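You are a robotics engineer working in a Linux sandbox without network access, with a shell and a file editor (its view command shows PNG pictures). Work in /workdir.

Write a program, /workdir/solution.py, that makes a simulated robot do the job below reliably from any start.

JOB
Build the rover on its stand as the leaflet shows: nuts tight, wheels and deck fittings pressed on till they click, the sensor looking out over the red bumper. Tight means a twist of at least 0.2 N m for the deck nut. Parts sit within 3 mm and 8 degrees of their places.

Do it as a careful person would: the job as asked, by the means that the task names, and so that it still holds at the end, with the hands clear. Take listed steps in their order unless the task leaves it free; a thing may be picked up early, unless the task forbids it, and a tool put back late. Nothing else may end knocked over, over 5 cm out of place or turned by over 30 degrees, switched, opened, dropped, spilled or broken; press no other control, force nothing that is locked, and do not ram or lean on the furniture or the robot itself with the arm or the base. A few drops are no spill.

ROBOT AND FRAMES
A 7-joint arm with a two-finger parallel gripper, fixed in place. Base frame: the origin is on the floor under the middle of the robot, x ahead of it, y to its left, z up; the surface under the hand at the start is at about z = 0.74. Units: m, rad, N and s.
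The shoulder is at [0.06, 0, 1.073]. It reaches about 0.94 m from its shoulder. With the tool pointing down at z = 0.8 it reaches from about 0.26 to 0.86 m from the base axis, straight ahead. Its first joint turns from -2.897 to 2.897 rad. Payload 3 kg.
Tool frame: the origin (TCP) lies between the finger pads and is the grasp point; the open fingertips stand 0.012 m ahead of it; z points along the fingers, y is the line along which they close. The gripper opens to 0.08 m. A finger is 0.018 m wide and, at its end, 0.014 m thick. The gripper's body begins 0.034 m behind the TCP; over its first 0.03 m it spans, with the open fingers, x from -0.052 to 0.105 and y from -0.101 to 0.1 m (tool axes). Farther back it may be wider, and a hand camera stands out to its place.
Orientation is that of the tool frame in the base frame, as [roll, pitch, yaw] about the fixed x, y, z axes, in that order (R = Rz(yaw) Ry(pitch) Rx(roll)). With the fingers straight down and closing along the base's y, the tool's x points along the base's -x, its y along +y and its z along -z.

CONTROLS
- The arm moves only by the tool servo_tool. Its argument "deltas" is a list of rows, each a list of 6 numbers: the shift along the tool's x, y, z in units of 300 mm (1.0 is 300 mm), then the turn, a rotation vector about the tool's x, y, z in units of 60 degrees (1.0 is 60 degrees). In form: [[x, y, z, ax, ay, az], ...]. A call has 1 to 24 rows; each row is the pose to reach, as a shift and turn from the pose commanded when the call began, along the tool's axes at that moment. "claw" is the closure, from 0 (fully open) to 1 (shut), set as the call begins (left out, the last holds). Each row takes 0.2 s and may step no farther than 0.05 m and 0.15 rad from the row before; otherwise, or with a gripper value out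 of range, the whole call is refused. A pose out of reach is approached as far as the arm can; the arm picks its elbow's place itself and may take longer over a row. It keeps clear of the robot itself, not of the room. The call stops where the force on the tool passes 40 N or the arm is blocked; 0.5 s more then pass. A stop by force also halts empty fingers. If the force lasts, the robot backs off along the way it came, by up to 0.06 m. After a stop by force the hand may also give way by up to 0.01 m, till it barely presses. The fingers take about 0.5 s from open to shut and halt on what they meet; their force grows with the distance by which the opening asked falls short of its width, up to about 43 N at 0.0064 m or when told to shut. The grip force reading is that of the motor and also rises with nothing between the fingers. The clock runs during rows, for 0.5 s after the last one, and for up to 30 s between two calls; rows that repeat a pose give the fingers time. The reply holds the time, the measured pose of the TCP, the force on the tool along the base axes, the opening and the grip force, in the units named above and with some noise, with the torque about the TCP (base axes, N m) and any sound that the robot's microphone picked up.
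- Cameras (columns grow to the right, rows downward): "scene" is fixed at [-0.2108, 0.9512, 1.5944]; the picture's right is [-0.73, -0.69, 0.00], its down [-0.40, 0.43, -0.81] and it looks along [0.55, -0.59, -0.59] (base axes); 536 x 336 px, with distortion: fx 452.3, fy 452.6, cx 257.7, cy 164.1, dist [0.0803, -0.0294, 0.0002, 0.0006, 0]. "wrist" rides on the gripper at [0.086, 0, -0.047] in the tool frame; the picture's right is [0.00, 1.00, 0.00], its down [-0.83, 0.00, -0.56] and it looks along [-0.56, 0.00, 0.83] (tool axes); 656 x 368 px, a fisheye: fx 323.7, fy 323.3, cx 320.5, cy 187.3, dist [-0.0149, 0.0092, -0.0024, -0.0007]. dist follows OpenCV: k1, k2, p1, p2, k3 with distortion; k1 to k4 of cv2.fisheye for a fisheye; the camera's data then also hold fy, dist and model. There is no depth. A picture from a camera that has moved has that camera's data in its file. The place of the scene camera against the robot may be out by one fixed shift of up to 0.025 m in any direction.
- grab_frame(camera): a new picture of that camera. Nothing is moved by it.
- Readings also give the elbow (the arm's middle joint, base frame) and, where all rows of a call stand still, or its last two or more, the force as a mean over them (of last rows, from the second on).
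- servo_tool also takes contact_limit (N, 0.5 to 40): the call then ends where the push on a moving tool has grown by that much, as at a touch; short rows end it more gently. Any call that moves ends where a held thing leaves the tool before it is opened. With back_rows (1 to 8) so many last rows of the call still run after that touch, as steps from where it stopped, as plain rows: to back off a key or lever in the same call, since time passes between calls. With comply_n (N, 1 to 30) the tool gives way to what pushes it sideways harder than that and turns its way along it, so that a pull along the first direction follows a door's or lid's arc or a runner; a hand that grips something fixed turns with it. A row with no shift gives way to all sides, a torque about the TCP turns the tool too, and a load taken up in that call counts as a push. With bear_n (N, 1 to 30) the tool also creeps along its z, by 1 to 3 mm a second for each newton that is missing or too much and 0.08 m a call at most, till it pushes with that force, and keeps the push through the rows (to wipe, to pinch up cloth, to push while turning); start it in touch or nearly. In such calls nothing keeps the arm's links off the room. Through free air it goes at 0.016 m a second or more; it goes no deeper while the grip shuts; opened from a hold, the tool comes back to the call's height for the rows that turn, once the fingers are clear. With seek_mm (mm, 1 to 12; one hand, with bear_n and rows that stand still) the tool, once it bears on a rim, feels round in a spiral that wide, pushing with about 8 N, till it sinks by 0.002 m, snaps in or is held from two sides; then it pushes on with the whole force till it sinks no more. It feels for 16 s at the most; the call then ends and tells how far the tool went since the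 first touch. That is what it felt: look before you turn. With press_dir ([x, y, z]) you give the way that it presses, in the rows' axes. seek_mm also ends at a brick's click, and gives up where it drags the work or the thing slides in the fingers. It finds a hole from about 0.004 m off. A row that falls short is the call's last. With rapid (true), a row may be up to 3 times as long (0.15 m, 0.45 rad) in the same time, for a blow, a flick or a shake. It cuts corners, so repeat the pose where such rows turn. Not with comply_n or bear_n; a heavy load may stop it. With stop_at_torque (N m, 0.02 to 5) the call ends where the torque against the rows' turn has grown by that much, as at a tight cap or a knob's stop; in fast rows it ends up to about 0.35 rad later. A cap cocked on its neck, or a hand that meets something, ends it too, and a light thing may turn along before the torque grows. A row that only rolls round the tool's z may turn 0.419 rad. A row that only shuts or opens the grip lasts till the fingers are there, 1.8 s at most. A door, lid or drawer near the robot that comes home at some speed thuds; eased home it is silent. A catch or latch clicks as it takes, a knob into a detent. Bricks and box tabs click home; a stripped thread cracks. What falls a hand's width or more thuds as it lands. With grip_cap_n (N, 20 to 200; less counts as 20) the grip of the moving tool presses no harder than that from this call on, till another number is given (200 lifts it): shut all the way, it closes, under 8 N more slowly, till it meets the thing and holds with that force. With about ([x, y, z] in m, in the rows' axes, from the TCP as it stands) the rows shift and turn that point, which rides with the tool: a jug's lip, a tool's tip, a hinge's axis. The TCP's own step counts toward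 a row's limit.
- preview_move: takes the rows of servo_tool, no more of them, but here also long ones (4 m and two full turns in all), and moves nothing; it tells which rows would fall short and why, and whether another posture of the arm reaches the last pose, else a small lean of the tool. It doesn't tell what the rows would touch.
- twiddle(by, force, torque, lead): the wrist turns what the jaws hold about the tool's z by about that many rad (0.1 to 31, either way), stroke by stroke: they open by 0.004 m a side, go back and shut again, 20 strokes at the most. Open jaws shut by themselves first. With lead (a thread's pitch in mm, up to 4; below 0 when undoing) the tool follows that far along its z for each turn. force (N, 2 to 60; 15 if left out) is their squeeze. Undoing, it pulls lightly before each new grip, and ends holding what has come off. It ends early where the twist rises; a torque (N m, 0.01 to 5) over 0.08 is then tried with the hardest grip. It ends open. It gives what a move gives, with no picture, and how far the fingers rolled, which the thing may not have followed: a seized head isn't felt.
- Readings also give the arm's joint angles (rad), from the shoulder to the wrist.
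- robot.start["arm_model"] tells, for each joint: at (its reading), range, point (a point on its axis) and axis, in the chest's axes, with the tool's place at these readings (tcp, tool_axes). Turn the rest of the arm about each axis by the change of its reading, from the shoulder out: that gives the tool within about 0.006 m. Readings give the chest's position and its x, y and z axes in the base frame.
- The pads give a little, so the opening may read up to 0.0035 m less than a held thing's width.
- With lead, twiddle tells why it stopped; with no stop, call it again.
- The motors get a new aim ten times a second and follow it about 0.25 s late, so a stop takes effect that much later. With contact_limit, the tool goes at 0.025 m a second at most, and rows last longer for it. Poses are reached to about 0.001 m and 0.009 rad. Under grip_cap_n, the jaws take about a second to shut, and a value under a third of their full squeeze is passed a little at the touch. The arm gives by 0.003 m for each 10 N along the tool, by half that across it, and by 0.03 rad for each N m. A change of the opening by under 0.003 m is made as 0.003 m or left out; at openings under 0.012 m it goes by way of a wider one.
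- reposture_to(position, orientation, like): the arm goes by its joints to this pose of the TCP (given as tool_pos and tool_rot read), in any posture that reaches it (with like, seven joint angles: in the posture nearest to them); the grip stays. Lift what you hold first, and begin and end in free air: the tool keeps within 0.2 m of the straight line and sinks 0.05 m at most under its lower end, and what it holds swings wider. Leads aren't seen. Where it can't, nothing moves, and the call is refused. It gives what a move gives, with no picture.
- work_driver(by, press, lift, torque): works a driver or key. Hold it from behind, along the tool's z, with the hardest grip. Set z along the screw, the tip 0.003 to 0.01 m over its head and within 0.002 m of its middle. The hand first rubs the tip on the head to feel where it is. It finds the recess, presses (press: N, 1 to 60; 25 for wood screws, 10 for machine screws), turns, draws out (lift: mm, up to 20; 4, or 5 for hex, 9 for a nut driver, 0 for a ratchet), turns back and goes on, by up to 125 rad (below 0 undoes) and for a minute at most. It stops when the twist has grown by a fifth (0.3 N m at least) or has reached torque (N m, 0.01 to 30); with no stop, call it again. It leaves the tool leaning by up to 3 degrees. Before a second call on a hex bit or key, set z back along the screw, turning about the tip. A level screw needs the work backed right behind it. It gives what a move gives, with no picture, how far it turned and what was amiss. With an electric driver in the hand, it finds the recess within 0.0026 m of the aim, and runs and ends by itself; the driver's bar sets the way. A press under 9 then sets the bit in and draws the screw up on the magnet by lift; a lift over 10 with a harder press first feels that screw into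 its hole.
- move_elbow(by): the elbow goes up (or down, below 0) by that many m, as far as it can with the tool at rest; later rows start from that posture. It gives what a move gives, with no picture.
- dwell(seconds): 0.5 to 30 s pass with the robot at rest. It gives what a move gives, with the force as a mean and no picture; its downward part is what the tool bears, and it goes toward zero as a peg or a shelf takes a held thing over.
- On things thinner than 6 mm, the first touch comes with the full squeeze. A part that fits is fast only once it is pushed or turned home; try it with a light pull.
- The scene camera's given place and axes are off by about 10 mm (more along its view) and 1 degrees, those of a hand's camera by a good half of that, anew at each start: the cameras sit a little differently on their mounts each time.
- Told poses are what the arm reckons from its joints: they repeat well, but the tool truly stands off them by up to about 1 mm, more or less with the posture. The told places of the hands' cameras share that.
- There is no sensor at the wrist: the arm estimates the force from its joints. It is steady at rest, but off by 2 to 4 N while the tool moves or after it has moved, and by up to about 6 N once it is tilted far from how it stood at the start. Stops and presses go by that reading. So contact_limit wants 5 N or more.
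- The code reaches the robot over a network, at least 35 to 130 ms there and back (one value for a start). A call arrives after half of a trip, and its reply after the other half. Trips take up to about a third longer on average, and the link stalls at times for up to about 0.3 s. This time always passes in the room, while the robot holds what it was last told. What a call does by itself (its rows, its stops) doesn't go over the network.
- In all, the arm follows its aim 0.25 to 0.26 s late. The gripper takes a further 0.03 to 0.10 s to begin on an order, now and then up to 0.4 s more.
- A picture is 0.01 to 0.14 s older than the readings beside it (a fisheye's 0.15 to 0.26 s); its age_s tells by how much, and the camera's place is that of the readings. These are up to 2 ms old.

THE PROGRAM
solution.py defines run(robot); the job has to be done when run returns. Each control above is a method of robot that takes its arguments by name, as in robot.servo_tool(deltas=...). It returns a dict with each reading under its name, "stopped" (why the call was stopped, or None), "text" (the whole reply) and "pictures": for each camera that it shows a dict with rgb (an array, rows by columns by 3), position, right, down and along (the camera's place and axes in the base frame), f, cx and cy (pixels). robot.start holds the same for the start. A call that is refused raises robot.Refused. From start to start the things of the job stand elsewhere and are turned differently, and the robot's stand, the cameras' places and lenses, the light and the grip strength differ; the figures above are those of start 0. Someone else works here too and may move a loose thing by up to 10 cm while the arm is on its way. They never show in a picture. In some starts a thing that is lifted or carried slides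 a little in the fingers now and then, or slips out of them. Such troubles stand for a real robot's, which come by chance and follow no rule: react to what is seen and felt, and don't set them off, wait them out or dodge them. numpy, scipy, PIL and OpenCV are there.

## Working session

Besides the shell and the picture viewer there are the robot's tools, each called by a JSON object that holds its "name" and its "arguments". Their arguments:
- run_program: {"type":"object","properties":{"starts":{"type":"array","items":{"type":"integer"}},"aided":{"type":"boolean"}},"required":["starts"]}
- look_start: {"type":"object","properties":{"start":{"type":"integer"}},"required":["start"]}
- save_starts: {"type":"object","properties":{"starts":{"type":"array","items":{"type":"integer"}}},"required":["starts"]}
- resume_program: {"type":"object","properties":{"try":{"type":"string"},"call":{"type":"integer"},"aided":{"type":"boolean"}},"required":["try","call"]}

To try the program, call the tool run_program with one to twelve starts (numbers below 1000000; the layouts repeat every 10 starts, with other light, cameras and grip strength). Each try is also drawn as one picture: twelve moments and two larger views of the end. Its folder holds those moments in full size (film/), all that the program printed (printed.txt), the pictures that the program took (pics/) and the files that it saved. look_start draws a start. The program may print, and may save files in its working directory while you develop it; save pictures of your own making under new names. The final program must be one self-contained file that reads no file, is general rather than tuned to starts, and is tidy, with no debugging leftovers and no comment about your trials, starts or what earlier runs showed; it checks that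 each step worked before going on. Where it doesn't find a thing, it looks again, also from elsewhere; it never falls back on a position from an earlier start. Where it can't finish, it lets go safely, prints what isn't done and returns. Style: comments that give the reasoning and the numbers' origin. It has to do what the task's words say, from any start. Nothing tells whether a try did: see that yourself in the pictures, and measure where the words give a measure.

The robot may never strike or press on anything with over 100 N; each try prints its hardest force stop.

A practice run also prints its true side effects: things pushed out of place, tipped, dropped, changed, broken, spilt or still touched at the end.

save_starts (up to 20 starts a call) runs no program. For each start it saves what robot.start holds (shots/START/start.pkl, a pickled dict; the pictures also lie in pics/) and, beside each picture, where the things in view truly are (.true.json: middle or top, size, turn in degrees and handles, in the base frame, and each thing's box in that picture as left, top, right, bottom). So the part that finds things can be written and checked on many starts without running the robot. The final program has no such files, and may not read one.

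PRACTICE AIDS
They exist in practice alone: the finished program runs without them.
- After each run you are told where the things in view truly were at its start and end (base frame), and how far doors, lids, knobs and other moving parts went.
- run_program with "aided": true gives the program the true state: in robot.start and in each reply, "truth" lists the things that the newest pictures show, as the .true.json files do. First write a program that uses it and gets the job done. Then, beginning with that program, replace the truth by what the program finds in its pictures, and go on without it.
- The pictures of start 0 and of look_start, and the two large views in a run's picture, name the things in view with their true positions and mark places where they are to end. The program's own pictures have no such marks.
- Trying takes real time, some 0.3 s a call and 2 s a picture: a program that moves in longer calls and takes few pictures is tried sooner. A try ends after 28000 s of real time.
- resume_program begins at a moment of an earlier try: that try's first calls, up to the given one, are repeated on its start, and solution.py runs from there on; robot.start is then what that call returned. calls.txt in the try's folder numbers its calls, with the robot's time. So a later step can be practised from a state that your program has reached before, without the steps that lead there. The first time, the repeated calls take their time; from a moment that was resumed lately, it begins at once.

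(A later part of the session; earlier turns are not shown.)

```bash
cd /workdir; cat src/c_shapes.py src/d_picture.py
```

```text
def pocket(x, y, a, b):
    """Walls 3 mm thick and 6 mm high round a floor of 2a by 2b."""
    return [box("blue", (x - a - 3.1, x + a + 3.1), (y + s * b, y + s * (b + 3.1)), (0, 6.1)) for s in (-1, 1)] + \
           [box("blue", (x + s * a, x + s * (a + 3.1)), (y - b, y + b), (0, 6.1)) for s in (-1, 1)]


CORNERS = list(itertools.product((1, -1), (1, -1)))
CHASSIS = Shape(
    box("blue", 83.9, 52.8, (-4, 0)),
    box("red", (77, 84), 45, (0, 14.2), 1),
    *pocket(0, 0, 29.35, 17.35),
    *[wall for sx, sy in CORNERS for wall in pocket(39 * sx, 40 * sy, 31.35, 9.85)],
    *[rod("blue", 2.7, EZ, (0, 22), (52 * s, 0, 0)) for s in (1, -1)],
    *[rod("steel", 3.1, EZ, (22, 39.6), (52 * s, 0, 0), 2) for s in (1, -1)],
    box("wood", 92, 45, (-9, -4)),
    box("wood", 18, 60, (-9, -4)),
    *[box("wood", (85 * s, 92 * s), 30, (-4, 1.8)) for s in (1, -1)],
    *[box("wood", 18, (54 * s, 60 * s), (-4, 1.8)) for s in (1, -1)])
STAND = Shape(box("wood", 70, 30, (-54, -9)))
DECK = Shape(
    box("orange", (-84, 108), 50, (0, 4)),
    box("black", 12.1, 15.1, (4, 20), 1),
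    *[rod("hole", 3.5, EZ, (-0.02, 4.02), (52 * s, 0, 0)) for s in (1, -1)],
    *[rod("orange", 3.1, EZ, (4, 11.5), (95, 38 * s, 0)) for s in (1, -1)],
    box("orange", (91.5, 98.5), 5, (4, 12.5)))
PACK = Shape(box("black", 28.9, 16.9, 9.5, 1.5), box("white", 20, 13, (9.4, 9.52)))
MOTOR = Shape(
    box("yellow", (-31, 7.5), 9.4, 11, 1),
    box("steel", (7.5, 26.5), 8.5, 11, 3),
    box("black", (26.5, 30.7), 7.6, 9.3, 1),
    rod("white", 3.9, EY, (9.4, 15.4), (-19.5, 0, 0)),
    rod("white", 2.8, EY, (15.4, 25.4), (-19.5, 0, 0), 0.5))
SPACER = Shape(rod("white", 7.4, EZ, (-11, 11)), rod("hole", 3.2, EZ, (-11.02, 11.02)))
NUT = Shape(rod("brass", 12.75, EZ, (-7, 7)), rod("hole", 3, EZ, (-7.02, 7.02)))
WHEEL = Shape(
    rod("black", 27.9, EZ, (-10, 10), bevel=3),
    rod("white", 20.5, EZ, (-10.02, 10.02)),
    rod("hole", 2.8, EZ, (-10.04, 0)),
    rod("red", 4.4, EZ, (0, 10.5)))
# One wheel's half of a cradle: the board and two chocks.
CRADLE = Shape(box("wood", 50, 20, (0, 5)), *[box("wood", (17 * s, 23 * s), 20, (5, 10)) for s in (1, -1)])
CONTROL = Shape(box("green", 21.8, 27.8, 11, 1.5), box("white", 18, 24, (10.9, 11.02)))
BEACON = Shape(rod("black", 8, EZ, (0, 9.2)), rod("red", 7.9, EZ, (9.2, 16)), ball("red", 7.88, (0, 0, 16)))
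SENSOR = Shape(
    box("white", 10, 11, (0, 26), 0.5),
    box("white", (-9.2, 2), 23, (26, 46), 1.5),
    *[rod("steel", 7, EX, (2, 12), (0, 12 * s, 36)) for s in (1, -1)])
LEAFLET_WIDTH = 0.43
LEAFLET = Shape(box("paper", (-310, 0), 220, (-3, 0)))

# The hand in the tool frame: its tapering bar, the box opposite the camera, the camera, the wrist.
PALM = Shape(
    box("hand", 20, 101, (-60, -34)),
    box("hand", 26, 102, (-85, -55)),
    box("hand", 32, 102, (-145, -80)),
    box("hand", (-52, -20), 20, (-82, -45)),
    box("hand", (20, 105), 22, (-90, -58)),
    box("hand", (72, 97), 22, (-60, -52)),
    box("hand", (72, 88), 22, (-52, -45)),
    box("hand", 48, 48, (-230, -110)))
# One finger, with its pad at y = 0.
FINGER = Shape(
    box("hand", 9, (0, 14.2), (-7, 12)),
    box("hand", 9.5, (2, 18), (-13, -7)),
    box("hand", 10, (5, 22.5), (-19, -13)),
    box("hand", 10.5, (9, 26), (-36, -19)))


def fingers(tool, opening):
    return [Body(FINGER, tool @ rot_z(a) @ shift(y=opening / 2)) for a in (0, np.pi)]


def resting(shape, T):
    """The shape turned as by T, lying on the table with its middle over the origin."""
    return moved(T, np.r_[-apply(T, shape.middle)[:2], TABLE_Z - apply(T, shape.points)[:, 2].min()])


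class Kind:
    """What the parts of one kind have in common.

    key    the colour by which to spot one.
    ups    its own axes that may point up when it lies on the table; the first `usual` of
           them are how it is laid out, the others how it may lie after a fall.
    grips  (point in mm, closing axis, width in mm), the best first.
    fold   in how many turns about its z it looks alike; 0 for a round part.
    rise   how many mm above the grip's point to hold it, so that the fingertips clear its seat."""

    def __init__(self, name, count, shape, key, ups, usual, grips, fold, rise=0):
        self.name, self.count, self.shape, self.key = name, count, shape, COLOUR[key]
        self.usual, self.fold, self.rise = usual, fold, rise * MM
        self.flips = [np.eye(4)]  # the turns after which it looks much the same from afar
        self.grips = [(np.array(point) * MM, axis, width * MM) for point, axis, width in grips]
        self.rests = [resting(shape, inv(frame(up, EX if abs(up[0]) < 0.5 else EZ))) for up in ups]


# Laid face down, the sensor rests on its eyes and its foot, 4 degrees off level.
FACE_DOWN = np.array([-np.cos(4 * DEG), 0, np.sin(4 * DEG)])
KINDS = {k.name: k for k in (
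    Kind("deck", 1, DECK, "orange", [EZ], 1, [((0, 0, 19), EY, 30), ((0, 0, 19), EX, 24)], 1),
    Kind("wheel", 4, WHEEL, "black", [EY, EY, EZ, -EZ], 1, [((0, 0, 0), EY, 56)], 0, 7),
    Kind("control unit", 1, CONTROL, "green", [EZ, -EZ, EX, EY], 1, [((0, 0, 0), EX, 44), ((0, 0, 0), EY, 56)], 2, 4),
    Kind("power pack", 1, PACK, "black", [EZ, -EZ, EY, EX], 1, [((0, 0, 0), EY, 34), ((0, 0, 0), EX, 58)], 2, 11),
    Kind("motor", 4, MOTOR, "yellow", [EZ, -EZ, EY, EX], 2,
         [((-2.5, 0, 0), EY, 19), ((-2.5, 0, 0), EZ, 22), ((0, 0, 0), EX, 62)], 1, 11),
    Kind("nut", 2, NUT, "yellow", [EZ, EY], 1, [((0, 0, 0), EY, 25.5)], 0, 7.5),
    Kind("beacon", 2, BEACON, "red", [EY, EZ], 1, [((0, 0, 11), EY, 16)], 0, 4),
    Kind("sensor", 1, SENSOR, "white", [FACE_DOWN, EZ, EX, -EZ], 1, [((-2, 0, 36), EY, 46), ((0, 0, 12), EY, 22)], 1, 4),
    Kind("spacer", 2, SPACER, "white", [EZ, EY], 1, [((0, 0, 0), EY, 14.8)], 0, 6))}
KINDS["wheel"].rests[0][2, 3] += 5 * MM  # a wheel stands on the board of its cradle
KINDS["wheel"].flips.append(rot_x(np.pi))
KINDS["motor"].flips.append(rot_x(np.pi))
ROVER = Kind("chassis", 1, CHASSIS, "blue", [EZ], 1, [], 1)
ROVER.rests[0][2, 3] += 45 * MM  # the stand's pedestal


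class Part(Body):
    def __init__(self, kind, T):
        super().__init__(kind.shape, T)
        self.kind, self.score, self.fitted = kind, 0.0, False


# ---------------------------------------------------------------------------
# Pictures, and fitting the shapes' edges to them
# ---------------------------------------------------------------------------
# Rows: brightness (played down, since shadows change it), red-green, yellow-blue.
OPPONENT = np.array([[0.33, 0.33, 0.33], [0.7, -0.7, 0.0], [0.4, 0.4, -0.8]], np.float32)


class Picture:
    def __init__(self, data, mount=np.eye(4), hand=()):
        self.focal = np.array([data["f"], data["fy"]])
        self.centre = np.array([data["cx"], data["cy"]])
        self.dist, self.fisheye = np.array(data["dist"], float), data["model"] == "fisheye"
        self.told = frame(data["along"], data["right"], data["position"])
        self.T, self.hand = self.told @ mount, list(hand)
        rgb = data["rgb"].astype(np.float32)
        self.size = np.array(rgb.shape[1::-1])
        # The grey table fills most of any picture: its colour gives the cast and the exposure.
        sample = rgb[::4, ::4].reshape(-1, 3)
        grey = (np.ptp(sample, axis=1) < 0.3 * sample.max(1)) & (sample.max(1) > 45)
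        self.rgb = rgb / np.median(sample[grey] if grey.any() else sample + 1, 0).astype(np.float32)
        self.channels = self.rgb @ OPPONENT.T

    def labels(self):
        return paints(self)

    @property
    def eye(self):
        return self.T[:3, 3]

    def project(self, points):
        p = (points - self.eye) @ self.T[:3, :3]
        r, k = np.maximum(np.hypot(p[..., 0], p[..., 1]), 1e-9), self.dist
        if self.fisheye:
            a = np.minimum(np.arctan2(r, p[..., 2]), 1.4)
            a = a * np.polyval([k[3], k[2], k[1], k[0], 1], a * a)
        else:
            a = np.minimum(r / np.maximum(p[..., 2], 1e-6), 1.3)
            a = a * np.polyval([k[4], k[1], k[0], 1], a * a)
        return self.centre + self.focal * p[..., :2] * (a / r)[..., None]

    def rays(self, pixels):
        n = ((np.asarray(pixels, float) - self.centre) / self.focal).reshape(-1, 1, 2)
        undo = cv2.fisheye.undistortPoints if self.fisheye else cv2.undistortPoints
        n = undo(n, np.eye(3), self.dist).reshape(-1, 2)
        return unit(np.c_[n, np.ones(len(n))] @ self.T[:3, :3].T)

    def on_plane(self, pixels, z):
        d = self.rays(pixels)
        return self.eye + d * ((z - self.eye[2]) / np.minimum(d[:, 2:], -0.05))

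    def inside(self, pixels, border=4):
        # The fisheye's image circle ends 1.08 rad off its axis.
        lit = np.linalg.norm((pixels - self.centre) / self.focal, axis=-1) < 1.03
        return lit & (pixels >= border).all(-1) & (pixels < self.size - 1 - border).all(-1)


def sample(image, pixels):
    flat = pixels.reshape(-1, 2).astype(np.float32)
    grid = np.resize(flat, (len(flat) // 512 + 1, 512, 2))
    values = cv2.remap(image, grid, None, cv2.INTER_LINEAR, borderMode=cv2.BORDER_REPLICATE)
    return values.reshape(-1, *image.shape[2:])[:len(flat)].reshape(pixels.shape[:-1] + image.shape[2:])


class Edges:
    """The edges of one body that a picture should show, with the change of colour across each."""

    def __init__(self, picture, body, others):
        self.picture, self.body = picture, body
        sharp, true, along, solid = body.shape.outline(apply(inv(body.T), picture.eye))
        points, along = apply(body.T, sharp), along @ body.T[:3, :3].T
        pixels = picture.project(points)
        tangent = picture.project(points + MM * along) - pixels
        length = np.linalg.norm(tangent, axis=1)
        span = np.linalg.norm(points - picture.eye, axis=1)
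        keep = picture.inside(pixels) & (length * span > 0.3 * MM * picture.focal[0])
        self.points, self.solid = true[keep], solid[keep]
        self.normal = unit(tangent[keep]) @ [[0, 1], [-1, 0]]
        self.change, self.weight, self.colours = np.zeros((0, 3)), np.zeros(0), np.zeros((0, 2), int)
        if not keep.any():
            return
        # Rays close by and a blur's width off, on both sides, tell what meets at the edge.
        probes = pixels[keep] + np.array([-2.6, -0.4, 0.4, 2.6])[:, None, None] * self.normal
        hits = cast([body] + list(others) + picture.hand, picture.eye, picture.rays(probes))
        depth, colour, normal, owner = (h.reshape(4, keep.sum(), *h.shape[1:]) for h in hits)
        own = ((owner[1:3, :, 0] == 0) & (owner[1:3, :, 1] == self.solid)).any(0)
        seen = own & (depth[1:3].min(0) > span[keep] - 2 * MM) & (colour != COLOUR["hand"]).all(0)
        # Upright faces get less light, and so does what lies behind an edge.
        shade = 0.72 + 0.28 * normal[..., 2]
        shade *= np.where(depth > span[keep] + 3.5 * MM, np.where(colour == 0, 0.92, 0.72), 1)
        expected = RGB[colour] * shade[..., None] @ OPPONENT.T
        change = expected[2] - expected[1]
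        size = np.linalg.norm(change, axis=1)
        crowd = np.linalg.norm(expected[[0, 3]] - expected[[1, 2]], axis=2).sum(0)
        weight = np.minimum(size / 0.4, 1) / (1 + (3 * crowd / (size + 1e-6)) ** 2)
        weight *= np.minimum(length[keep] * body.shape.step / MM / 3, 1)  # points 3 px apart count fully
        seen &= (size > 0.08) & (weight > 0.03)
        self.points, self.solid, self.normal = self.points[seen], self.solid[seen], self.normal[seen]
        self.change, self.weight, self.colours = unit(change[seen]), weight[seen], colour[1:3].T[seen]

    def pixels(self):
        return self.picture.project(apply(self.body.T, self.points))

    def search(self, reach):
        """Find each edge within reach (px) of where it is expected."""
        steps = np.arange(-2 * int(reach + 2.5), 2 * int(reach + 2.5) + 1) / 2
        start = self.pixels()
        line = start[:, None] + steps[:, None] * self.normal[:, None]
        side = (self.normal @ [[0, 1], [-1, 0]])[:, None]
        profile = sum(sample(self.picture.channels, line + k * side) for k in (-1, 0, 1)) / 3
        value = np.einsum("nsc,nc->ns", profile, self.change)
        slope = (value[:, 3:-1] - value[:, 1:-3] + value[:, 4:] - value[:, :-4]) / 3
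        left, peak, right, at = slope[:, :-2], slope[:, 1:-1], slope[:, 2:], steps[3:-3]
        merit = np.where((peak >= left) & (peak > right), peak, 0) * np.exp(-(at / reach) ** 2)
        i, j = np.arange(len(merit)), merit.argmax(1)
        left, peak, right = left[i, j], peak[i, j], right[i, j]
        offset = at[j] + np.clip(0.25 * (right - left) / np.maximum(2 * peak - left - right, 1e-6), -0.5, 0.5)
        self.found = start + offset[:, None] * self.normal
        # The grain makes slopes of about 0.01 a pixel.
        self.strength = np.clip((peak - 0.012) / 0.04, 0, 1) * (merit[i, j] > 0)

    def misfit(self):
        return ((self.found - self.pixels()) * self.normal).sum(1)

    def jacobian(self, T):
        """Pixels along the normal for a twist of the body, given in the frame T."""
        points = apply(self.body.T, self.points)
        shifted = self.picture.project(points + 1e-5 * T[:3, :3].T[:, None]) - self.picture.project(points)
        slope = (shifted * self.normal).sum(2).T / 1e-5
        return np.hstack([slope, np.cross(apply(inv(T), points), slope)])


def twist(x):
    return pose(x[:3]) @ turn(x[3:])


def agreement(edges):
    """The share of the expected edges that the pictures show in place, and their total weight."""
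    total = sum(e.weight.sum() for e in edges)
    met = sum((e.weight * e.strength * np.exp(-(e.misfit() / 1.3) ** 2)).sum() for e in edges)
    return met / max(total, 1e-6), total


def fit(body, pictures, others, slack, axes=None, reaches=(6, 4, 3, 2, 2)):
    """Move the body so that its edges meet those of the pictures.

    slack holds how far it may be expected to shift along and turn about the three
    axes (default: the base's), about its middle.  Returns the agreement and its weight."""
    home = body.T
    F = pose(body.middle, None if axes is None else axes[:3, :3])
    x = np.zeros(6)
    for k, reach in enumerate(reaches):
        if k in (0, len(reaches) - 3):
            edges = [e for e in (Edges(p, body, others) for p in pictures) if len(e.points)]
        for e in edges:
            e.search(reach)
        for _ in range(3):
            H = np.diag(1 / np.maximum(slack, 1e-7) ** 2)
            g = -H @ x
            for e in edges:
                r, J = e.misfit(), e.jacobian(moved(F, F[:3, :3] @ x[:3]))
                w = e.weight * e.strength / (1 + (r / (0.3 * reach)) ** 2) ** 2
                H, g = H + J.T @ (w[:, None] * J), g + J.T @ (w * r)
            x = x + np.linalg.solve(H, g)
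            body.T = F @ twist(x) @ inv(F) @ home
    return agreement(edges)


def calibrate(bodies, pictures, others, mount):
    """Fit the bodies, which stand level, and the camera's mount together.  Returns the mount.

    The told place of the camera is off by about 6 mm and 0.6 degrees, always alike.  Each
    picture is also off by a little of its own, since the arm's readings are not exact."""
    nb = 6 * len(bodies)
    slack = np.r_[[8 * MM] * 3, [1 * DEG] * 3,
                  np.tile([1, 1, 1, 1e-5, 1e-5, 1], len(bodies)),
                  np.tile([0.15 * MM] * 3 + [0.03 * DEG] * 3, len(pictures))]
    x = np.r_[mount[:3, 3], rotvec(mount), np.zeros(len(slack) - 6)]
    homes = [b.T for b in bodies]
    for reach in (14, 10, 7, 5, 3, 2, 2):
        edges = [(i, j, Edges(p, b, [o for o in bodies + others if o is not b]))
                 for i, b in enumerate(bodies) for j, p in enumerate(pictures)]
        edges = [item for item in edges if len(item[2].points)]
        for _, _, e in edges:
            e.search(reach)
        for _ in range(3):
            H = np.diag(1 / slack ** 2)
            g = -H @ x
            for i, j, e in edges:
                r, camera = e.misfit(), -e.jacobian(e.picture.T)
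                J = np.hstack([camera, e.jacobian(pose(e.body.T[:3, 3])), camera])
                k = np.r_[0:6, 6 + 6 * i:12 + 6 * i, 6 + nb + 6 * j:12 + nb + 6 * j]
                w = e.weight * e.strength / (1 + (r / (0.3 * reach)) ** 2) ** 2
                H[np.ix_(k, k)] += J.T @ (w[:, None] * J)
                g[k] += J.T @ (w * r)
            x = x + np.linalg.solve(H, g)
            for body, home, d in zip(bodies, homes, x[6:6 + nb].reshape(-1, 6)):
                body.T = pose(home[:3, 3] + d[:3], turn(d[3:])[:3, :3] @ home[:3, :3])
            for picture, d in zip(pictures, x[6 + nb:].reshape(-1, 6)):
                picture.T = picture.told @ twist(x[:6]) @ twist(d)
    return twist(x[:6]), agreement([e for i, _, e in edges if i == 0])[0]
```

```bash
cd /workdir; cat src/e_find.py
```

```text
# ---------------------------------------------------------------------------
# Finding things: colour blobs say where to try, a drawn template says how the
# thing lies, and its edges then give the exact pose.
# ---------------------------------------------------------------------------
UNKNOWN = COLOUR["hand"]


def match_table():
    """MATCH[expected, seen]: +1 where a pixel bears a paint out, -1 where it belies it."""
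    M = 2 * np.eye(len(PAINT)) - 1
    c = COLOUR
    M[c["brass"], c["yellow"]] = 1
    M[[c["brass"], c["yellow"]], c["wood"]] = 0  # yellow blurred into grey
    M[c["white"], c["wood"]] = 0  # white lit by the cradle
    M[c["steel"], [c["table"], c["white"], c["black"]]] = 0, 0.6, -0.4
    M[c["hole"], [c["table"], c["black"], c["wood"], c["yellow"], c["white"], c["orange"]]] = 0.5, 1, 0.5, 0, 0, 0
    M[:, UNKNOWN] = M[UNKNOWN] = M[c["table"]] = 0
    return M


MATCH = match_table()


def paints(picture):
    """The paint of each pixel.  The limits lie midway between the paints' hues and saturations."""
    hue, sat, value = cv2.split(cv2.cvtColor(cv2.GaussianBlur(picture.rgb, (3, 3), 0.6), cv2.COLOR_RGB2HSV))
    hue = (hue + 60) % 360 - 60
    label = np.where(sat < 0.33, COLOUR["table"], UNKNOWN).astype(np.uint8)
    label[(value < 0.45) & (sat < 0.5)] = COLOUR["black"]
    for name, low, high, least in (("wood", 20, 48, 0.33), ("blue", 205, 240, 0.5), ("red", -25, 11, 0.5),
                                   ("orange", 11, 30, 0.66), ("yellow", 31, 64, 0.62), ("green", 95, 155, 0.33)):
        label[(hue > low) & (hue < high) & (sat > least) & (value > (0.45 if name == "wood" else 0.18))] = COLOUR[name]
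    # White is grey that is brighter than any 45 mm square of grey it could be part of.
    grey = label == COLOUR["table"]
    span = (picture.eye[2] - TABLE_Z) / max(-picture.T[2, 2], 0.6)
    square = np.ones((int(picture.focal[0] * 0.045 / span) | 1,) * 2, np.uint8)
    inner = cv2.erode(grey.astype(np.uint8), np.ones((5, 5), np.uint8)) > 0
    floor = cv2.erode(np.where(inner, cv2.blur(value, (5, 5)), 9).astype(np.float32), square)
    ground = cv2.dilate(np.where(floor < 9, floor, 0).astype(np.float32), square)
    label[grey & (value > 1.2 * ground)] = COLOUR["white"]
    columns, rows = np.meshgrid(*map(np.arange, picture.size))
    label[~picture.inside(np.dstack([columns, rows]), 1)] = UNKNOWN
    return cover(picture, label, picture.hand)


def cover(picture, label, bodies):
    """Blot these bodies out of a picture of labels."""
    for body in bodies:
        for solid in body.shape.solids:
            points = apply(body.T @ solid.T, solid.points)
            points = points[unit(points - picture.eye) @ picture.T[:3, 2] > 0.3]
            if len(points) > 2:
                hull = cv2.convexHull(np.round(picture.project(points)).astype(np.int32))
                cv2.fillConvexPoly(label, hull, UNKNOWN)
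                cv2.polylines(label, [hull], True, UNKNOWN, 3)
    return label


def blobs(picture, label, colour, z):
    """Middle (at height z) and area of each patch of one paint."""
    mask = cv2.morphologyEx((label == colour).astype(np.uint8), cv2.MORPH_OPEN, np.ones((2, 2), np.uint8))
    _, _, stats, centres = cv2.connectedComponentsWithStats(mask)
    keep = np.flatnonzero(stats[1:, 4] > 12) + 1
    if not len(keep):
        return []
    points = picture.on_plane(centres[keep], z)
    areas = stats[keep, 4] * ((points - picture.eye) ** 2).sum(1) / picture.focal.prod()
    return list(zip(points, areas))


def template(picture, body, count, others=()):
    """A grid of pixels over the body, the paint that each should show, and the grid's pitch."""
    reach = picture.focal[0] * body.shape.radius / np.linalg.norm(body.middle - picture.eye) * 1.1
    steps = np.linspace(-reach, reach, count)
    pixels = picture.project(body.middle) + np.stack(np.meshgrid(steps, steps), -1).reshape(-1, 2)
    _, colour, normal, owner = cast([body, *others], picture.eye, picture.rays(pixels))
    colour[(colour == COLOUR["white"]) & (normal[:, 2] < 0.7)] = COLOUR["steel"]  # in shade it is as grey as the table
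    hit = owner[:, 0] == 0
    return pixels[hit], colour[hit], steps[1] - steps[0]


def look_up(label, pixels):
    u = np.clip(np.round(pixels).astype(int), 0, np.array(label.shape[::-1]) - 1)
    return label[u[..., 1], u[..., 0]]


def slide(picture, label, body, count, stride):
    """Slide the body's template over the labels: the best share of it borne out, and the pose there."""
    pixels, colour, pitch = template(picture, body, count)
    steps = np.arange(-6, 7) * pitch * stride
    shifts = np.stack(np.meshgrid(steps, steps), -1).reshape(-1, 2)
    score = MATCH[colour, look_up(label, pixels + shifts[:, None])].sum(1) - 1e-3 * np.abs(shifts).sum(1)
    best = score.argmax()
    middle = picture.on_plane(picture.project(body.middle) + shifts[best], body.middle[2])[0]
    return score[best] / max(len(colour), 1), moved(body.T, middle - body.middle)


def spun(T, about, angle):
    """T turned about the upright through a point."""
    return pose(about) @ rot_z(angle) @ pose(-about) @ T


def guesses(picture, label, kind, rests, spot):
    """The poses near the spot under which the kind best covers the labels."""
    rough = []
    for rest in rests:
        alike = kind.fold if abs(rest[2, 2]) > 0.9 else 1
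        turns = 24 // alike if alike else 1
        trials = [slide(picture, label, Part(kind, shift(*spot[:2]) @ rot_z(i * 15 * DEG) @ rest), 20, 1.2)
                  for i in range(turns)]
        rough += [t for i, t in enumerate(trials) if t[0] >= max(trials[i - 1][0], trials[(i + 1) % turns][0])]
    rough.sort(key=lambda t: -t[0])
    fine = [max((slide(picture, label, Part(kind, spun(T, apply(T, kind.shape.middle), a * DEG)), 32, 0.4)
                 for a in (0, -5, 5, -10, 10)), key=lambda t: t[0])
            for share, T in rough[:4] if share > max(0.1, 0.65 * rough[0][0])]
    return [T for share, T in fine if share > max(0.15, 0.7 * max(f[0] for f in fine))]


def likeness(body, pictures, others):
    """How well the paints agree, from -1 to 1.  Small patches, like a wheel's cap, weigh more than their share."""
    total, count = np.zeros(len(PAINT)), np.zeros(len(PAINT))
    for picture in pictures:
        pixels, colour, _ = template(picture, body, 40, others)
        seen = look_up(picture.labels, pixels)
        told = (seen != UNKNOWN) & ((colour != COLOUR["steel"]) | (MATCH[colour, seen] != 0))
        np.add.at(total, colour[told], MATCH[colour, seen][told])
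        np.add.at(count, colour[told], 1)
    return (total / np.sqrt(count + 9)).sum() / max((count / np.sqrt(count + 9)).sum(), 1e-6)


def seeing(body, pictures, most):
    """The nearest of the pictures that have the body in their frame."""
    fit_in = [p for p in pictures if p.inside(p.project(body.middle), 8)]
    return sorted(fit_in, key=lambda p: np.linalg.norm(p.eye - body.middle))[:most]


def near(body, others, distance=0.12):
    return [o for o in others if o is not body and
            np.linalg.norm(o.middle - body.middle) < distance + o.shape.radius + body.shape.radius]


# A part on the table may shift and turn on it; the table's height is known to about half a millimetre.
ON_TABLE = np.array([10 * MM, 10 * MM, 0.3 * MM, 0.2 * DEG, 0.2 * DEG, 20 * DEG])


SURE = 0.45  # a score that only the real thing gets, even from afar
FAIR = 0.33  # look-alikes stay under 0.3


def judge(part, pictures, others, slack=ON_TABLE, axes=None, reaches=(6, 4, 3, 2, 2)):
    """Fit the part and score it from 0 to 1 by its edges and its paints."""
    others = near(part, others)
    share, weight = fit(part, pictures, others, slack, axes, reaches)
    part.score = share * max(likeness(part, pictures, others), 0) * min(weight / 8, 1)
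    return part.score


def overlap(a, b):
    inner = apply(a.T, 0.5 * (a.shape.points[::5] + a.shape.middle))
    return b.distance(inner).min() < 0


def search(kind, wanted, pictures, known, where, fallen=False):
    """What looks like this kind at places that `where` admits, the best first."""
    rests = kind.rests if fallen else kind.rests[:kind.usual]
    height = apply(rests[0], kind.shape.middle)[2]
    size = kind.shape.radius ** 2
    seeds = []
    for picture in pictures:
        label = cover(picture, picture.labels.copy(), known)
        seeds += [(np.linalg.norm(spot - picture.eye) * (1 + abs(np.log(area / size / 1.3))), spot, picture, label)
                  for spot, area in blobs(picture, label, kind.key, height)
                  if 0.08 * size < area < 8 * size and where(spot)]
    best = []
    for _, spot, picture, label in sorted(seeds, key=lambda s: s[0]):
        if any(p.score > SURE and np.linalg.norm(p.middle - spot) < 0.9 * kind.shape.radius for p in best):
            continue
        for T in guesses(picture, label, kind, rests, spot):
            part = Part(kind, T)
            judge(part, seeing(part, pictures, 3), known)
            rivals = [p for p in best if overlap(part, p)]
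            if part.score > max([0.1] + [p.score for p in rivals]) and \
                    not any(overlap(part, o) for o in near(part, known, 0)):
                best = [p for p in best if p not in rivals] + [part]
        if sum(p.score > SURE for p in best) >= wanted:
            break
    return sorted(best, key=lambda p: -p.score)


def find_leaflet(pictures, chassis):
    """The leaflet leans back at 60 degrees behind the rover; its white foot is a long straight edge on the table."""
    back, across = np.meshgrid(np.arange(0.1, 0.5, 0.004), np.arange(-0.6, 0.6, 0.005), indexing="ij")
    grid = np.stack([-back, across, 0 * back], -1)
    best = -np.inf, None
    for yaw in np.arange(-26, 27, 2) * DEG:
        F = pose(np.r_[chassis.T[:2, 3], TABLE_Z]) @ rot_z(heading(chassis.T[:, 0]) + yaw)
        step, count = np.zeros((2, len(back) - 3, back.shape[1]))
        for picture in pictures:
            pixels = picture.project(apply(F, grid))
            white, seen = sample(picture.rgb, pixels).min(2), look_up(picture.labels, pixels) != UNKNOWN
            both = seen[3:] & seen[:-3]
            step += both * (np.clip(white[3:] - np.maximum(white[:-3], 0.85), 0, 0.35) - 0.1)
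            count += both
        score = cv2.blur(step / np.maximum(count, 1), (int(LEAFLET_WIDTH / 0.005), 1), borderType=cv2.BORDER_CONSTANT)
        i, j = np.unravel_index(score.argmax(), score.shape)
        if score[i, j] > best[0]:
            best = score[i, j], F @ pose(grid[i + 1, j]) @ rot_y(60 * DEG)
    return Body(LEAFLET, best[1]) if best[0] > 0.06 else None
```

```bash
cd /workdir; cat src/f_arm.py src/g_plan.py
```

```text
# ---------------------------------------------------------------------------
# The arm
# ---------------------------------------------------------------------------
class Trouble(Exception):
    """A step did not go as planned; the caller makes things safe and tries again."""


class Kinematics:
    """The arm's own model, to tell beforehand what it can reach and along which way."""

    def __init__(self, start):
        model = start["arm_model"]
        chest = pose(start["chest position"], np.array(start["chest axes"]).T)
        self.at = np.array(model["at"])
        self.low, self.high = np.array(model["range"]).T
        self.points = apply(chest, model["point"])
        self.axes = unit(np.array(model["axis"]) @ chest[:3, :3].T)
        tool = np.array(model["tool_axes"])
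        self.home = chest @ frame(tool[2], tool[0], model["tcp"])
        self.shoulder = self.points[0]
        self.cross = np.cross(np.eye(3), self.axes[:, None])

    def forward(self, q):
        """Tool poses, joint points and joint axes for a batch of postures."""
        n = len(q)
        R, p = np.tile(np.eye(3), (n, 1, 1)), np.zeros((n, 3))
        points, axes = np.zeros((n, 7, 3)), np.zeros((n, 7, 3))
        a = (q - self.at)[..., None, None]
        turns = np.eye(3) + np.sin(a) * self.cross + (1 - np.cos(a)) * (self.cross @ self.cross)
        for j in range(7):
            points[:, j], axes[:, j] = R @ self.points[j] + p, R @ self.axes[j]
            R = R @ turns[:, j]
            p = points[:, j] - R @ self.points[j]
        T = np.tile(np.eye(4), (n, 1, 1))
        T[:, :3, :3], T[:, :3, 3] = R, p
        return T @ self.home, points, axes

    def seed(self, T):
        """The plain elbow-up posture that faces each pose."""
        q = np.tile([0.0, 0.6, 0.0, 1.9, 0.0, 0.6, 0.0], (len(T), 1))
        wrist = T[:, :3, 3] - 0.2 * T[:, :3, 2] - self.shoulder
        q[:, 0] = np.arctan2(wrist[:, 1], wrist[:, 0])
        now = self.forward(q)[0]
        spin = Rotation.from_matrix(now[:, :3, :3].transpose(0, 2, 1) @ T[:, :3, :3]).as_quat()
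        middle = (self.low[6] + self.high[6]) / 2
        q[:, 6] = middle + wrap(2 * np.arctan2(spin[:, 2], spin[:, 3]) - middle)
        return q

    def solve(self, T, q=None, margin=0.08):
        """Damped least squares for a batch of poses: postures, and which are reached."""
        T = np.asarray(T)
        q = self.seed(T) if q is None else np.array(np.broadcast_to(q, (len(T), 7)))
        low, high = self.low + margin, self.high - margin
        low[3] = 0.6  # the elbow is stretched at 0.47 rad
        q = np.clip(q, low, high)
        miss, live = np.full(len(T), np.inf), np.arange(len(T))
        for k in range(30):
            now, points, axes = self.forward(q[live])
            spin = np.cross(now[:, :3, :3], T[live, :3, :3], axis=1).sum(2) / 2
            error = np.hstack([T[live, :3, 3] - now[:, :3, 3], 0.3 * spin])
            size = np.linalg.norm(error, axis=1) + ((now[:, :3, :3] * T[live, :3, :3]).sum((1, 2)) < 1)
            go = (size > 0.0005) & ((k < 8) | (size < 0.97 * miss[live]))
            miss[live], live = size, live[go]
            if not len(live):
                break
            J = np.concatenate([np.cross(axes, now[:, None, :3, 3] - points), 0.3 * axes], 2)[go]
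            free = np.ones((len(live), 7, 1))
            for _ in range(2):  # a joint that is at its end and pushed outward sits the step out
                W = J * free
                step = (W @ np.linalg.solve(W.transpose(0, 2, 1) @ W + 0.0004 * np.eye(6), error[go, :, None]))[..., 0]
                free[((q[live] <= low) & (step < 0)) | ((q[live] >= high) & (step > 0))] = 0
            step /= np.maximum(1, np.abs(step).max(1, keepdims=True) / 0.4)
            q[live] = np.clip(q[live] + step, low, high)
        return q, miss < 0.001


FAR = 0.02  # clearances beyond this are not told apart
HAND_BOXES = np.array([np.r_[s.T[:3, 3], s.half] for s in PALM.solids + FINGER.solids])


class Room:
    """Everything that the hand has to keep off."""

    def __init__(self, bodies, leaflet):
        self.leaflet = leaflet
        self.floor = 0 if leaflet else 0.27  # till the leaflet is found, the hand stays above its height
        self.clouds = [(b.middle, b.shape.radius, apply(b.T, b.shape.points)) for b in bodies + [leaflet] if b]
        self.tops = [(middle[:2], radius, points[:, 2].max()) for middle, radius, points in self.clouds[:len(bodies)]]

    def points(self, middle, radius, lowest):
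        clouds = [p for m, r, p in self.clouds if np.linalg.norm(m - middle) < r + radius + FAR]
        points = np.vstack(clouds + [np.zeros((0, 3))])
        return points[points[:, 2] > lowest - FAR]

    @staticmethod
    def boxes(opening):
        middle, half = HAND_BOXES[:, :3].copy(), HAND_BOXES[:, 3:]
        middle[len(PALM.solids):, 1] += opening / 2
        return middle, half

    @staticmethod
    def height(tool, opening=0.04):
        """How far the hand's lowest corner is above the table."""
        middle, half = Room.boxes(opening)
        x, y, z = tool[2, :3]
        return (middle @ [x, -abs(y), z] - half @ np.abs([x, y, z])).min() + tool[2, 3] - TABLE_Z

    def clearance(self, tool, opening):
        """The least distance from the hand to any thing.  The hand is alike on both sides of its y = 0."""
        points = self.points(apply(tool, [0.02, 0, -0.08]), 0.17, TABLE_Z + self.height(tool))
        p = (points - tool[:3, 3]) @ tool[:3, :3]
        p[:, 1] = np.abs(p[:, 1])
        p = p[(p[:, 2] < 0.012 + FAR) & (p[:, 1] < 0.102 + FAR) & (np.abs(p[:, 0] - 0.027) < 0.079 + FAR)]
        middle, half = self.boxes(opening)
        beyond = np.maximum(np.abs(p[:, None] - middle) - half, 0)
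        return np.sqrt((beyond ** 2).sum(2).min(initial=FAR ** 2))

    def load_clearance(self, body):
        points = self.points(body.middle, body.shape.radius, apply(body.T, body.shape.points)[:, 2].min())
        points = points[np.linalg.norm(points - body.middle, axis=1) < body.shape.radius + FAR]
        return min(body.distance(points).min(), FAR) if len(points) else FAR

    def links_clear(self, joints):
        """For a batch of postures: whether wrist and forearm, 65 mm thick about their axes, pass."""
        links = np.stack([joints[:, 5], 0.6 * joints[:, 5] + 0.4 * joints[:, 3]], 1)
        clear = links[..., 2] > TABLE_Z + 0.08
        for middle, radius, top in self.tops:
            clear &= (links[..., 2] > top + 0.07) | (np.linalg.norm(links[..., :2] - middle, axis=2) > radius + 0.07)
        if self.leaflet:
            clear &= self.leaflet.distance(links) > 0.08
        return clear.all(1)


# The wrist camera in the tool frame, as far as choosing viewpoints needs it.
CAMERA = frame([-0.56, 0, 0.83], EY, (0.086, 0, -0.047))
OPEN = 0.08


class Arm:
    def __init__(self, robot):
        self.robot, self.reading = robot, robot.start
        self.kinematics = Kinematics(robot.start)
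        self.mount = np.eye(4)
        self.load = None  # the part in the fingers ...
        self.hold = None  # ... and the tool's pose in that part's frame

    @property
    def T(self):
        return pose(self.reading["tool_pos"], Rotation.from_euler("xyz", self.reading["tool_rot"]).as_matrix())

    @property
    def opening(self):
        return self.reading["grip_width"]

    @property
    def force(self):
        return np.array(self.reading["force"])

    def call(self, control, **arguments):
        try:
            self.reading = getattr(self.robot, control)(**arguments)
        except self.robot.Refused as refusal:
            raise Trouble(f"{control} was refused: {refusal}")
        if self.load:
            self.load.T = self.T @ inv(self.hold)
        return self.reading

    def rows(self, poses, **options):
        """Pass through these poses.  Returns whether the arm went all the way.

        A call's rows count from the pose last commanded, for which the measured one stands in."""
        origin = self.T
        for i in range(0, len(poses), 20):
            steps = [inv(origin) @ T for T in poses[i:i + 20]]
            deltas = [[float(v) for v in np.r_[D[:3, 3] / 0.3, rotvec(D) / (60 * DEG)]] for D in steps]
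            reply = self.call("servo_tool", deltas=deltas, **options)
            if reply["stopped"] or "out of reach" in reply["text"]:
                return False
            origin = origin @ steps[-1]
        return True

    def line(self, T, step=0.02, **options):
        distance, angle = gap(self.T, T)
        n = int(max(distance / step, angle / 0.1)) + 1
        return self.rows([blend(self.T, T, k / n) for k in range(1, n + 1)], **options)

    def grip(self, opening):
        self.rows([self.T], claw=float(np.clip(1 - opening / OPEN, 0, 1)))

    def picture(self):
        time.sleep(0.7)  # the arm settles, and the picture is up to 0.26 s old
        data = self.robot.grab_frame(camera="wrist")["pictures"]["wrist"]
        return Picture(data, self.mount, fingers(self.T, self.opening))

    def reaches(self, poses, room):
        """Which of the poses the arm reaches with its elbow up and its links clear of things."""
        if not len(poses):
            return np.zeros(0, bool)
        q, good = self.kinematics.solve(poses)
        return good & (np.abs(q[:, 2]) < 0.8) & room.links_clear(self.kinematics.forward(q)[1])

    def ways(self, goal):
        """Ways to the goal, the lowest first: up, round the robot's axis, and down."""
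        a, b = polar(self.T), polar(goal)
        # The wrist has to roll the way that its last joint's range allows, which may be the long way.
        roll = self.reading["joint angles"][6] - self.kinematics.solve([goal])[0][0, 6]
        b[5] = a[5] + roll + wrap(b[5] - a[5] - roll)
        # At full stretch the tool can rise only by coming nearer.
        for height, reach in [(0, 1)] + list(itertools.product((0.87, 0.92, 0.98, 1.06, 1.12), (1, 0.78, 0.7))):
            stops = [a] + [np.r_[p[0], min(p[1], reach), max(p[2], height), p[3:]] for p in (a, b)] + [b]
            if reach == 1 or reach < max(a[1], b[1]):
                yield [from_polar(p) for u, v in zip(stops, stops[1:])
                       for p in np.linspace(u, v, int(np.linalg.norm((v - u) * [0.8, 1, 1, 0.2, 0.2, 0.2]) / 0.01) + 2)]

    def travel(self, goal, room, opening=None, exact=True):
        """Go to the goal by the lowest way that keeps clear of things."""
        width = max(self.opening, opening or 0)

        def margin(T):
            clear = min(room.clearance(T, width), room.height(T) - room.floor)
            return min(clear, room.load_clearance(Body(self.load.shape, T @ inv(self.hold)))) if self.load else clear

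        start = self.T
        ends = [(T[:3, 3], margin(T)) for T in (start, goal)]

        def safe(T):
            # Near the ends the way may be as narrow as they are.  Elsewhere it passes above the
            # tallest loose thing (a wheel in its cradle, 61 mm), in case one has been moved.
            close = [clear for p, clear in ends if np.linalg.norm(T[:2, 3] - p[:2]) < 0.03]
            hanging = self.load.shape.radius if self.load else 0
            high = min(room.height(T), T[2, 3] - TABLE_Z - min(hanging, 0.045)) > 0.07
            return margin(T) > 0.7 * min(close + [FAR]) - MM and (bool(close) or high)

        for poses in self.ways(goal):
            rows = thin(poses, 0.04, 0.135)
            if all(safe(T) for T in poses) and self.reaches(rows[2:], room).all():
                options = {} if opening is None else {"claw": float(np.clip(1 - opening / OPEN, 0, 1))}
                self.rows(rows, **options)
                distance, angle = gap(self.T, goal)
                if self.reading["stopped"] or distance > 0.008 or angle > 0.05:
                    raise Trouble("the arm was stopped on its way")
                if exact and (distance > 0.0012 or angle > 0.012):
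                    self.line(goal)
                return
        raise Trouble("there is no clear way")


def thin(poses, step, angle):
    """As few of the poses after the first as keep the steps between them this short."""
    kept = [poses[0]]
    for last, T in zip(poses, poses[1:]):
        # The trace of the turn between two poses gives its angle.
        if np.linalg.norm(T[:3, 3] - kept[-1][:3, 3]) > step or \
                (T[:3, :3] * kept[-1][:3, :3]).sum() < 1 + 2 * np.cos(angle):
            kept.append(last)
    return kept[1:] + [poses[-1]]


def lean(T):
    """The tool's angle from straight down."""
    return np.arccos(np.clip(-T[2, 2], -1, 1))


def polar(T):
    """A tool pose about the robot's axis: azimuth, radius, height, lean (two numbers) and roll."""
    azimuth = heading(T[:3, 3])
    local = rot_z(-azimuth) @ T
    swing = unit(np.cross(-EZ, local[:3, 2])) * lean(T)
    return np.r_[azimuth, local[0, 3], local[2, 3], swing[:2], heading((turn(-swing) @ local)[:, 0])]


def from_polar(p):
    return rot_z(p[0]) @ shift(p[1], 0, p[2]) @ turn([p[3], p[4], 0]) @ rot_z(p[5]) @ rot_x(np.pi)


# ---------------------------------------------------------------------------
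# Planning how to take a part and where to put it
# ---------------------------------------------------------------------------
GAP = 2 * MM      # the least that the hand keeps from any thing
LOW = 1.6 * MM    # ... and from the table, whose height is better known
HOVER = 0.065     # from this far behind a grasp the camera sees the part in the middle of its picture
RELEASE = 5 * MM  # the fingers let go by opening this much wider than the part


class Seat:
    """Where a part belongs: its pose on the chassis, the way it goes on, and how far that is from the first touch."""

    def __init__(self, name, T, entry, way=-EZ):
        self.kind, self.T, self.entry, self.way = KINDS[name], T, entry * MM, way
        self.clicks = name in ("wheel", "control unit", "beacon", "sensor")
        self.part = None


def seats():
    """The leaflet's steps 2 to 10, in its order."""
    def at(x, y, z, R=np.eye(4)):
        return shift(x * MM, y * MM, z * MM) @ R

    # Each motor's shaft points outward, its yellow end toward the nearer end of the chassis.
    motors = [at(39 * sx, 40 * sy, 11, frame(-sx * sy * EZ, -sx * EX)) for sx, sy in CORNERS]
    return [
        [Seat("power pack", at(0, 0, 9.5), 6)],
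        [Seat("motor", T, 6) for T in motors],
        [Seat("spacer", at(52 * s, 0, 11), 40) for s in (1, -1)],
        [Seat("deck", at(0, 0, 22), 18)],
        [Seat("nut", at(52 * s, 0, 33), 14) for s in (1, -1)],
        [Seat("wheel", at(58.5 * sx, 65.4 * sy, 11, frame(sy * EY, EX)), 10, -sy * EY) for sx, sy in CORNERS],
        [Seat("control unit", at(0, 0, 37), 16)],
        [Seat("beacon", at(95, 38 * s, 26), 8) for s in (1, -1)],
        [Seat("sensor", at(95, 0, 26), 9)]]


class Grasp:
    def __init__(self, hold, width, cost):
        self.hold, self.width, self.cost = hold, width, cost  # hold: the tool's pose in the part's frame
        self.opening = self.exit = None


def grasps(kind, T, tilts, rest=None):
    """Ways to hold a part that lies at T, tilted about the closing axis by each of these degrees.

    With a rest, they also serve to set it down that way up; without, to fit it."""
    found = []
    for rank, (point, axis, width) in enumerate(kind.grips):
        for spin in np.arange(0, 360, 180 if kind.fold else 15) * DEG:
            y = T[:3, :3] @ (np.cos(spin) * axis if kind.fold else level(spin))
            if abs(y[2]) > 0.55:
                continue
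            upright = frame(-EZ + y * y[2], np.cross(EZ, y), apply(T, point))
            for tilt in tilts:
                tool = upright @ rot_y(tilt * DEG)
                rise = max(LOW - Room.height(tool, width + 0.016), kind.rise if rest is None else 0)
                hold, more = inv(T) @ moved(tool, rise * EZ), 0
                if rest is not None:
                    more = max(LOW - Room.height(rest @ hold, width + 0.01), 0)
                    hold = moved(hold, more * rest[2, :3])
                # The pads reach 12 mm past the TCP, so it may stand off the grip's point by nearly that.
                if max(rise, more) < 11.5 * MM and rise + more < 18 * MM:
                    steep = abs(tilt) * DEG if rest is None else max(abs(tilt) * DEG, lean(rest @ hold))
                    if steep < 61 * DEG:
                        found.append(Grasp(hold, width, rank + (rise + more) / (8 * MM) + 3 * steep + 6 * abs(y[2])))
    return found


def alike(kind):
    """The turns that leave a part of this kind as it was."""
    turns = [rot_z(a) for a in np.arange(0, 360, 360 / (kind.fold or 24)) * DEG]
    return turns + [T @ rot_x(np.pi) for T in turns] if kind.name in ("nut", "spacer") else turns


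def awkward(tool):
    """A cost for wrist turns away from the middle of the last joint's range."""
    return abs(wrap(heading(tool[:3, 1]) - heading(tool[:3, 3]) - 0.75 * np.pi)) ** 2 / 12


class Planner:
    """Plans for one part, among the bodies that are there besides it."""

    def __init__(self, arm, kind, bodies, leaflet, chassis, targets, spots):
        self.arm, self.kind, self.chassis, self.spots = arm, kind, chassis, spots
        self.goals = [(seat, chassis @ seat.T @ S) for seat in targets for S in alike(kind)]
        self.seatings = {}
        self.room = Room(bodies, leaflet)

    def reachable(self, tools):
        """Which of these poses the arm reaches, and the hover behind each as well."""
        if not len(tools):
            return np.zeros(0, bool)
        tools = np.array(tools)
        return self.arm.reaches(np.vstack([tools, tools @ shift(z=-HOVER)]), self.room).reshape(2, -1).all(0)

    def entry(self, tool, opening):
        """The clearance of the hand as it comes down its own axis to the pose."""
        clear = FAR
        for back in (0, 0.012, 0.03, HOVER):
            clear = min(clear, self.room.clearance(tool @ shift(z=-back), opening))
            if clear < 0.5 * GAP:
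                break
        return clear

    def exit(self, T, grasp):
        """A way (two steps) to lift the held part out; None if it is hemmed in."""
        tool = T @ grasp.hold
        back = -tool[:3, 2]
        snug = min(self.room.load_clearance(Body(self.kind.shape, T)), 1.5 * MM) - 0.5 * MM
        for way in (EZ, back, unit(back * [1, 1, 0.3])):
            path = [3 * MM * EZ + d * way for d in (0, 0.01, 0.022, 0.036, 0.05, HOVER)]
            if all(self.room.clearance(moved(tool, p), grasp.width) > GAP and
                   self.room.load_clearance(Body(self.kind.shape, moved(T, p))) > snug for p in path) and \
                    self.arm.reaches([moved(tool, path[-1])], self.room)[0]:
                return path[0], path[-1]
        return None

    def can_take(self, T, grasp):
        """Whether the hand gets in and out.  Settles how wide it opens and which way it leaves."""
        tool = T @ grasp.hold
        if Room([Body(self.kind.shape, T)], None).clearance(tool, grasp.width + 4 * MM) < 1.2 * MM:
            return False
        for spare, least in ((16, 2 * GAP), (11, 1.5 * GAP), (7, GAP)):
            grasp.opening = min(grasp.width + spare * MM, OPEN)
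            if self.entry(tool, grasp.opening) >= least:
                grasp.exit = self.exit(T, grasp)
                return grasp.exit is not None
        return False

    def takes(self, T, options):
        """Those of the grasps that can be made, the plain and roomy ones first."""
        options = [g for g, ok in zip(options, self.reachable([T @ g.hold for g in options])) if ok]
        queue = sorted((g.cost + awkward(T @ g.hold), i, False) for i, g in enumerate(options))
        while queue:
            cost, i, measured = heapq.heappop(queue)
            if not measured:
                room = self.room.clearance(T @ options[i].hold, options[i].width + 7 * MM)
                if room >= GAP:
                    heapq.heappush(queue, (cost + 3 * max(1 - room / 0.01, 0), i, True))
            elif self.can_take(T, options[i]):
                yield options[i]

    def seating(self, grasp):
        """The best seat for a part held so, and the tool's pose there; None if the hand can't get to any.

        Parts are fitted with the tool pointing down, except that a wheel may be held at a slant."""
        hold = grasp.hold if self.kind.fold else rot_z(-heading(grasp.hold[:, 1])) @ grasp.hold
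        key = tuple(np.round(np.r_[hold[:3, 3] / MM, hold[:3, 1:3].ravel() * 10]) + 0.0)
        if key not in self.seatings:
            limit = (50 if self.kind.name == "wheel" else 3) * DEG
            goals = [(seat, T @ hold) for seat, T in self.goals if lean(T @ hold) < limit]
            goals = [g for g, ok in zip(goals, self.reachable([tool for _, tool in goals])) if ok]
            best = np.inf, None
            for cost, i in sorted((4 * lean(tool) + awkward(tool), i) for i, (_, tool) in enumerate(goals)):
                seat, tool = goals[i]
                if cost < best[0]:
                    start = moved(tool, -self.chassis[:3, :3] @ seat.way * (seat.entry + 0.012))
                    clear = min(self.entry(tool, grasp.width + RELEASE), self.entry(start, grasp.width))
                    cost += 3 * max(1 - clear / 0.006, 0)
                    if clear > 0.5 * GAP and cost < best[0]:
                        best = cost, goals[i]
            self.seatings[key] = best[1]
        return self.seatings[key]

    def direct(self, T):
        """A grasp with which the part goes straight to a seat: (grasp, seat, the tool's pose there), or None."""
        wheel = self.kind.name == "wheel"
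        if wheel or not self.turns_needed(T):
            options = grasps(self.kind, T, (0, 20, -20, 45, -45) if wheel else (0,))
            for grasp in itertools.islice(self.takes(T, options), 30):
                if self.seating(grasp):
                    return (grasp, *self.seating(grasp))
        return None

    def turns_needed(self, T):
        """How many quarter turns lie between a part at T and the nearest of its seats."""
        nearest = max(T[2, :3] @ goal[2, :3] for _, goal in self.goals)
        return int(round(np.arccos(np.clip(nearest, -1, 1)) / (np.pi / 2)))

    def puts(self, grasp, rest):
        """Poses in which the part, held so, can be set down in that rest at a free spot."""
        poses = [shift(*spot) @ rot_z(yaw) @ rest for spot in self.spots for yaw in np.arange(0, 360, 30) * DEG]
        tools = [T @ grasp.hold for T in poses]
        # Leaning toward the robot is easy for the arm; leaning away it soon meets a joint's end.
        costs = [i // 12 * 0.3 + awkward(tool) + 2 * max(tool[:2, 2] @ unit(tool[:2, 3]), 0)
                 for i, tool in enumerate(tools)]
        reached = self.reachable(tools)
        for i in np.argsort(costs):
            if reached[i] and self.entry(tools[i], grasp.width + 2 * RELEASE) > 3 * GAP and \
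                    self.room.load_clearance(Body(self.kind.shape, poses[i])) > 0.015:
                yield poses[i]

    def staged(self, T, level_move=True):
        """A grasp and a pose on the table that bring the part nearer to being fitted: (grasp, pose), or None.

        That is a quarter turn toward its seat or, failing that, a move to where such a turn or the fitting works."""
        needed = self.turns_needed(T)
        turned = {tuple(np.round(R[2, :3]) + 0.0): R for R in (R @ S for S in alike(self.kind) for R in self.kind.rests)
                  if self.turns_needed(R) == needed - 1 and abs(R[2, :3] @ T[2, :3]) < 0.5}
        for rest in [*turned.values(), resting(self.kind.shape, T)][:len(turned) + level_move]:
            options = grasps(self.kind, T, np.arange(-60, 61, 5), rest)
            for grasp in itertools.islice(self.takes(T, options), 6):
                for put in itertools.islice(self.puts(grasp, rest), 12):
                    turns = self.turns_needed(put)
                    if self.direct(put) or 0 < turns < needed or (turns and self.staged(put, False)):
                        return grasp, put
        return None


def free_spots(part, bodies, chassis, table):
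    """Roomy places to set the part down: between things that lie on the table, in easy reach, off the rover."""
    grid = np.stack(np.meshgrid(np.arange(-0.3, 0.3, 0.015), np.arange(-0.6, 0.6, 0.015), 0), -1).reshape(-1, 3)
    grid = grid[(np.abs(grid[:, 0] - 0.01) > 0.16) | (np.abs(grid[:, 1]) > 0.15)]
    points = apply(chassis, grid)
    points[:, 2] = TABLE_Z + 0.01
    reach = np.hypot(points[:, 0], points[:, 1])
    inside = np.array([cv2.pointPolygonTest(table, (float(x), float(y)), True) for x, y, _ in points])
    room = np.min([b.distance(points) for b in bodies], 0) - min(part.shape.radius, 0.06)
    merit = np.minimum(room, 0.07) - 0.3 * np.maximum(np.abs(reach - 0.53) - 0.13, 0) \
        - 0.04 * np.linalg.norm(points - part.middle, axis=1)
    merit[(inside < 0.5 * part.shape.radius) | (room < 0.015) | (reach < 0.33)] = -np.inf
    spots = []
    while len(spots) < 6 and merit.max() > -np.inf:
        spots.append(points[merit.argmax(), :2])
        merit[np.linalg.norm(points[:, :2] - spots[-1], axis=1) < 0.05] = -np.inf
    return spots
```

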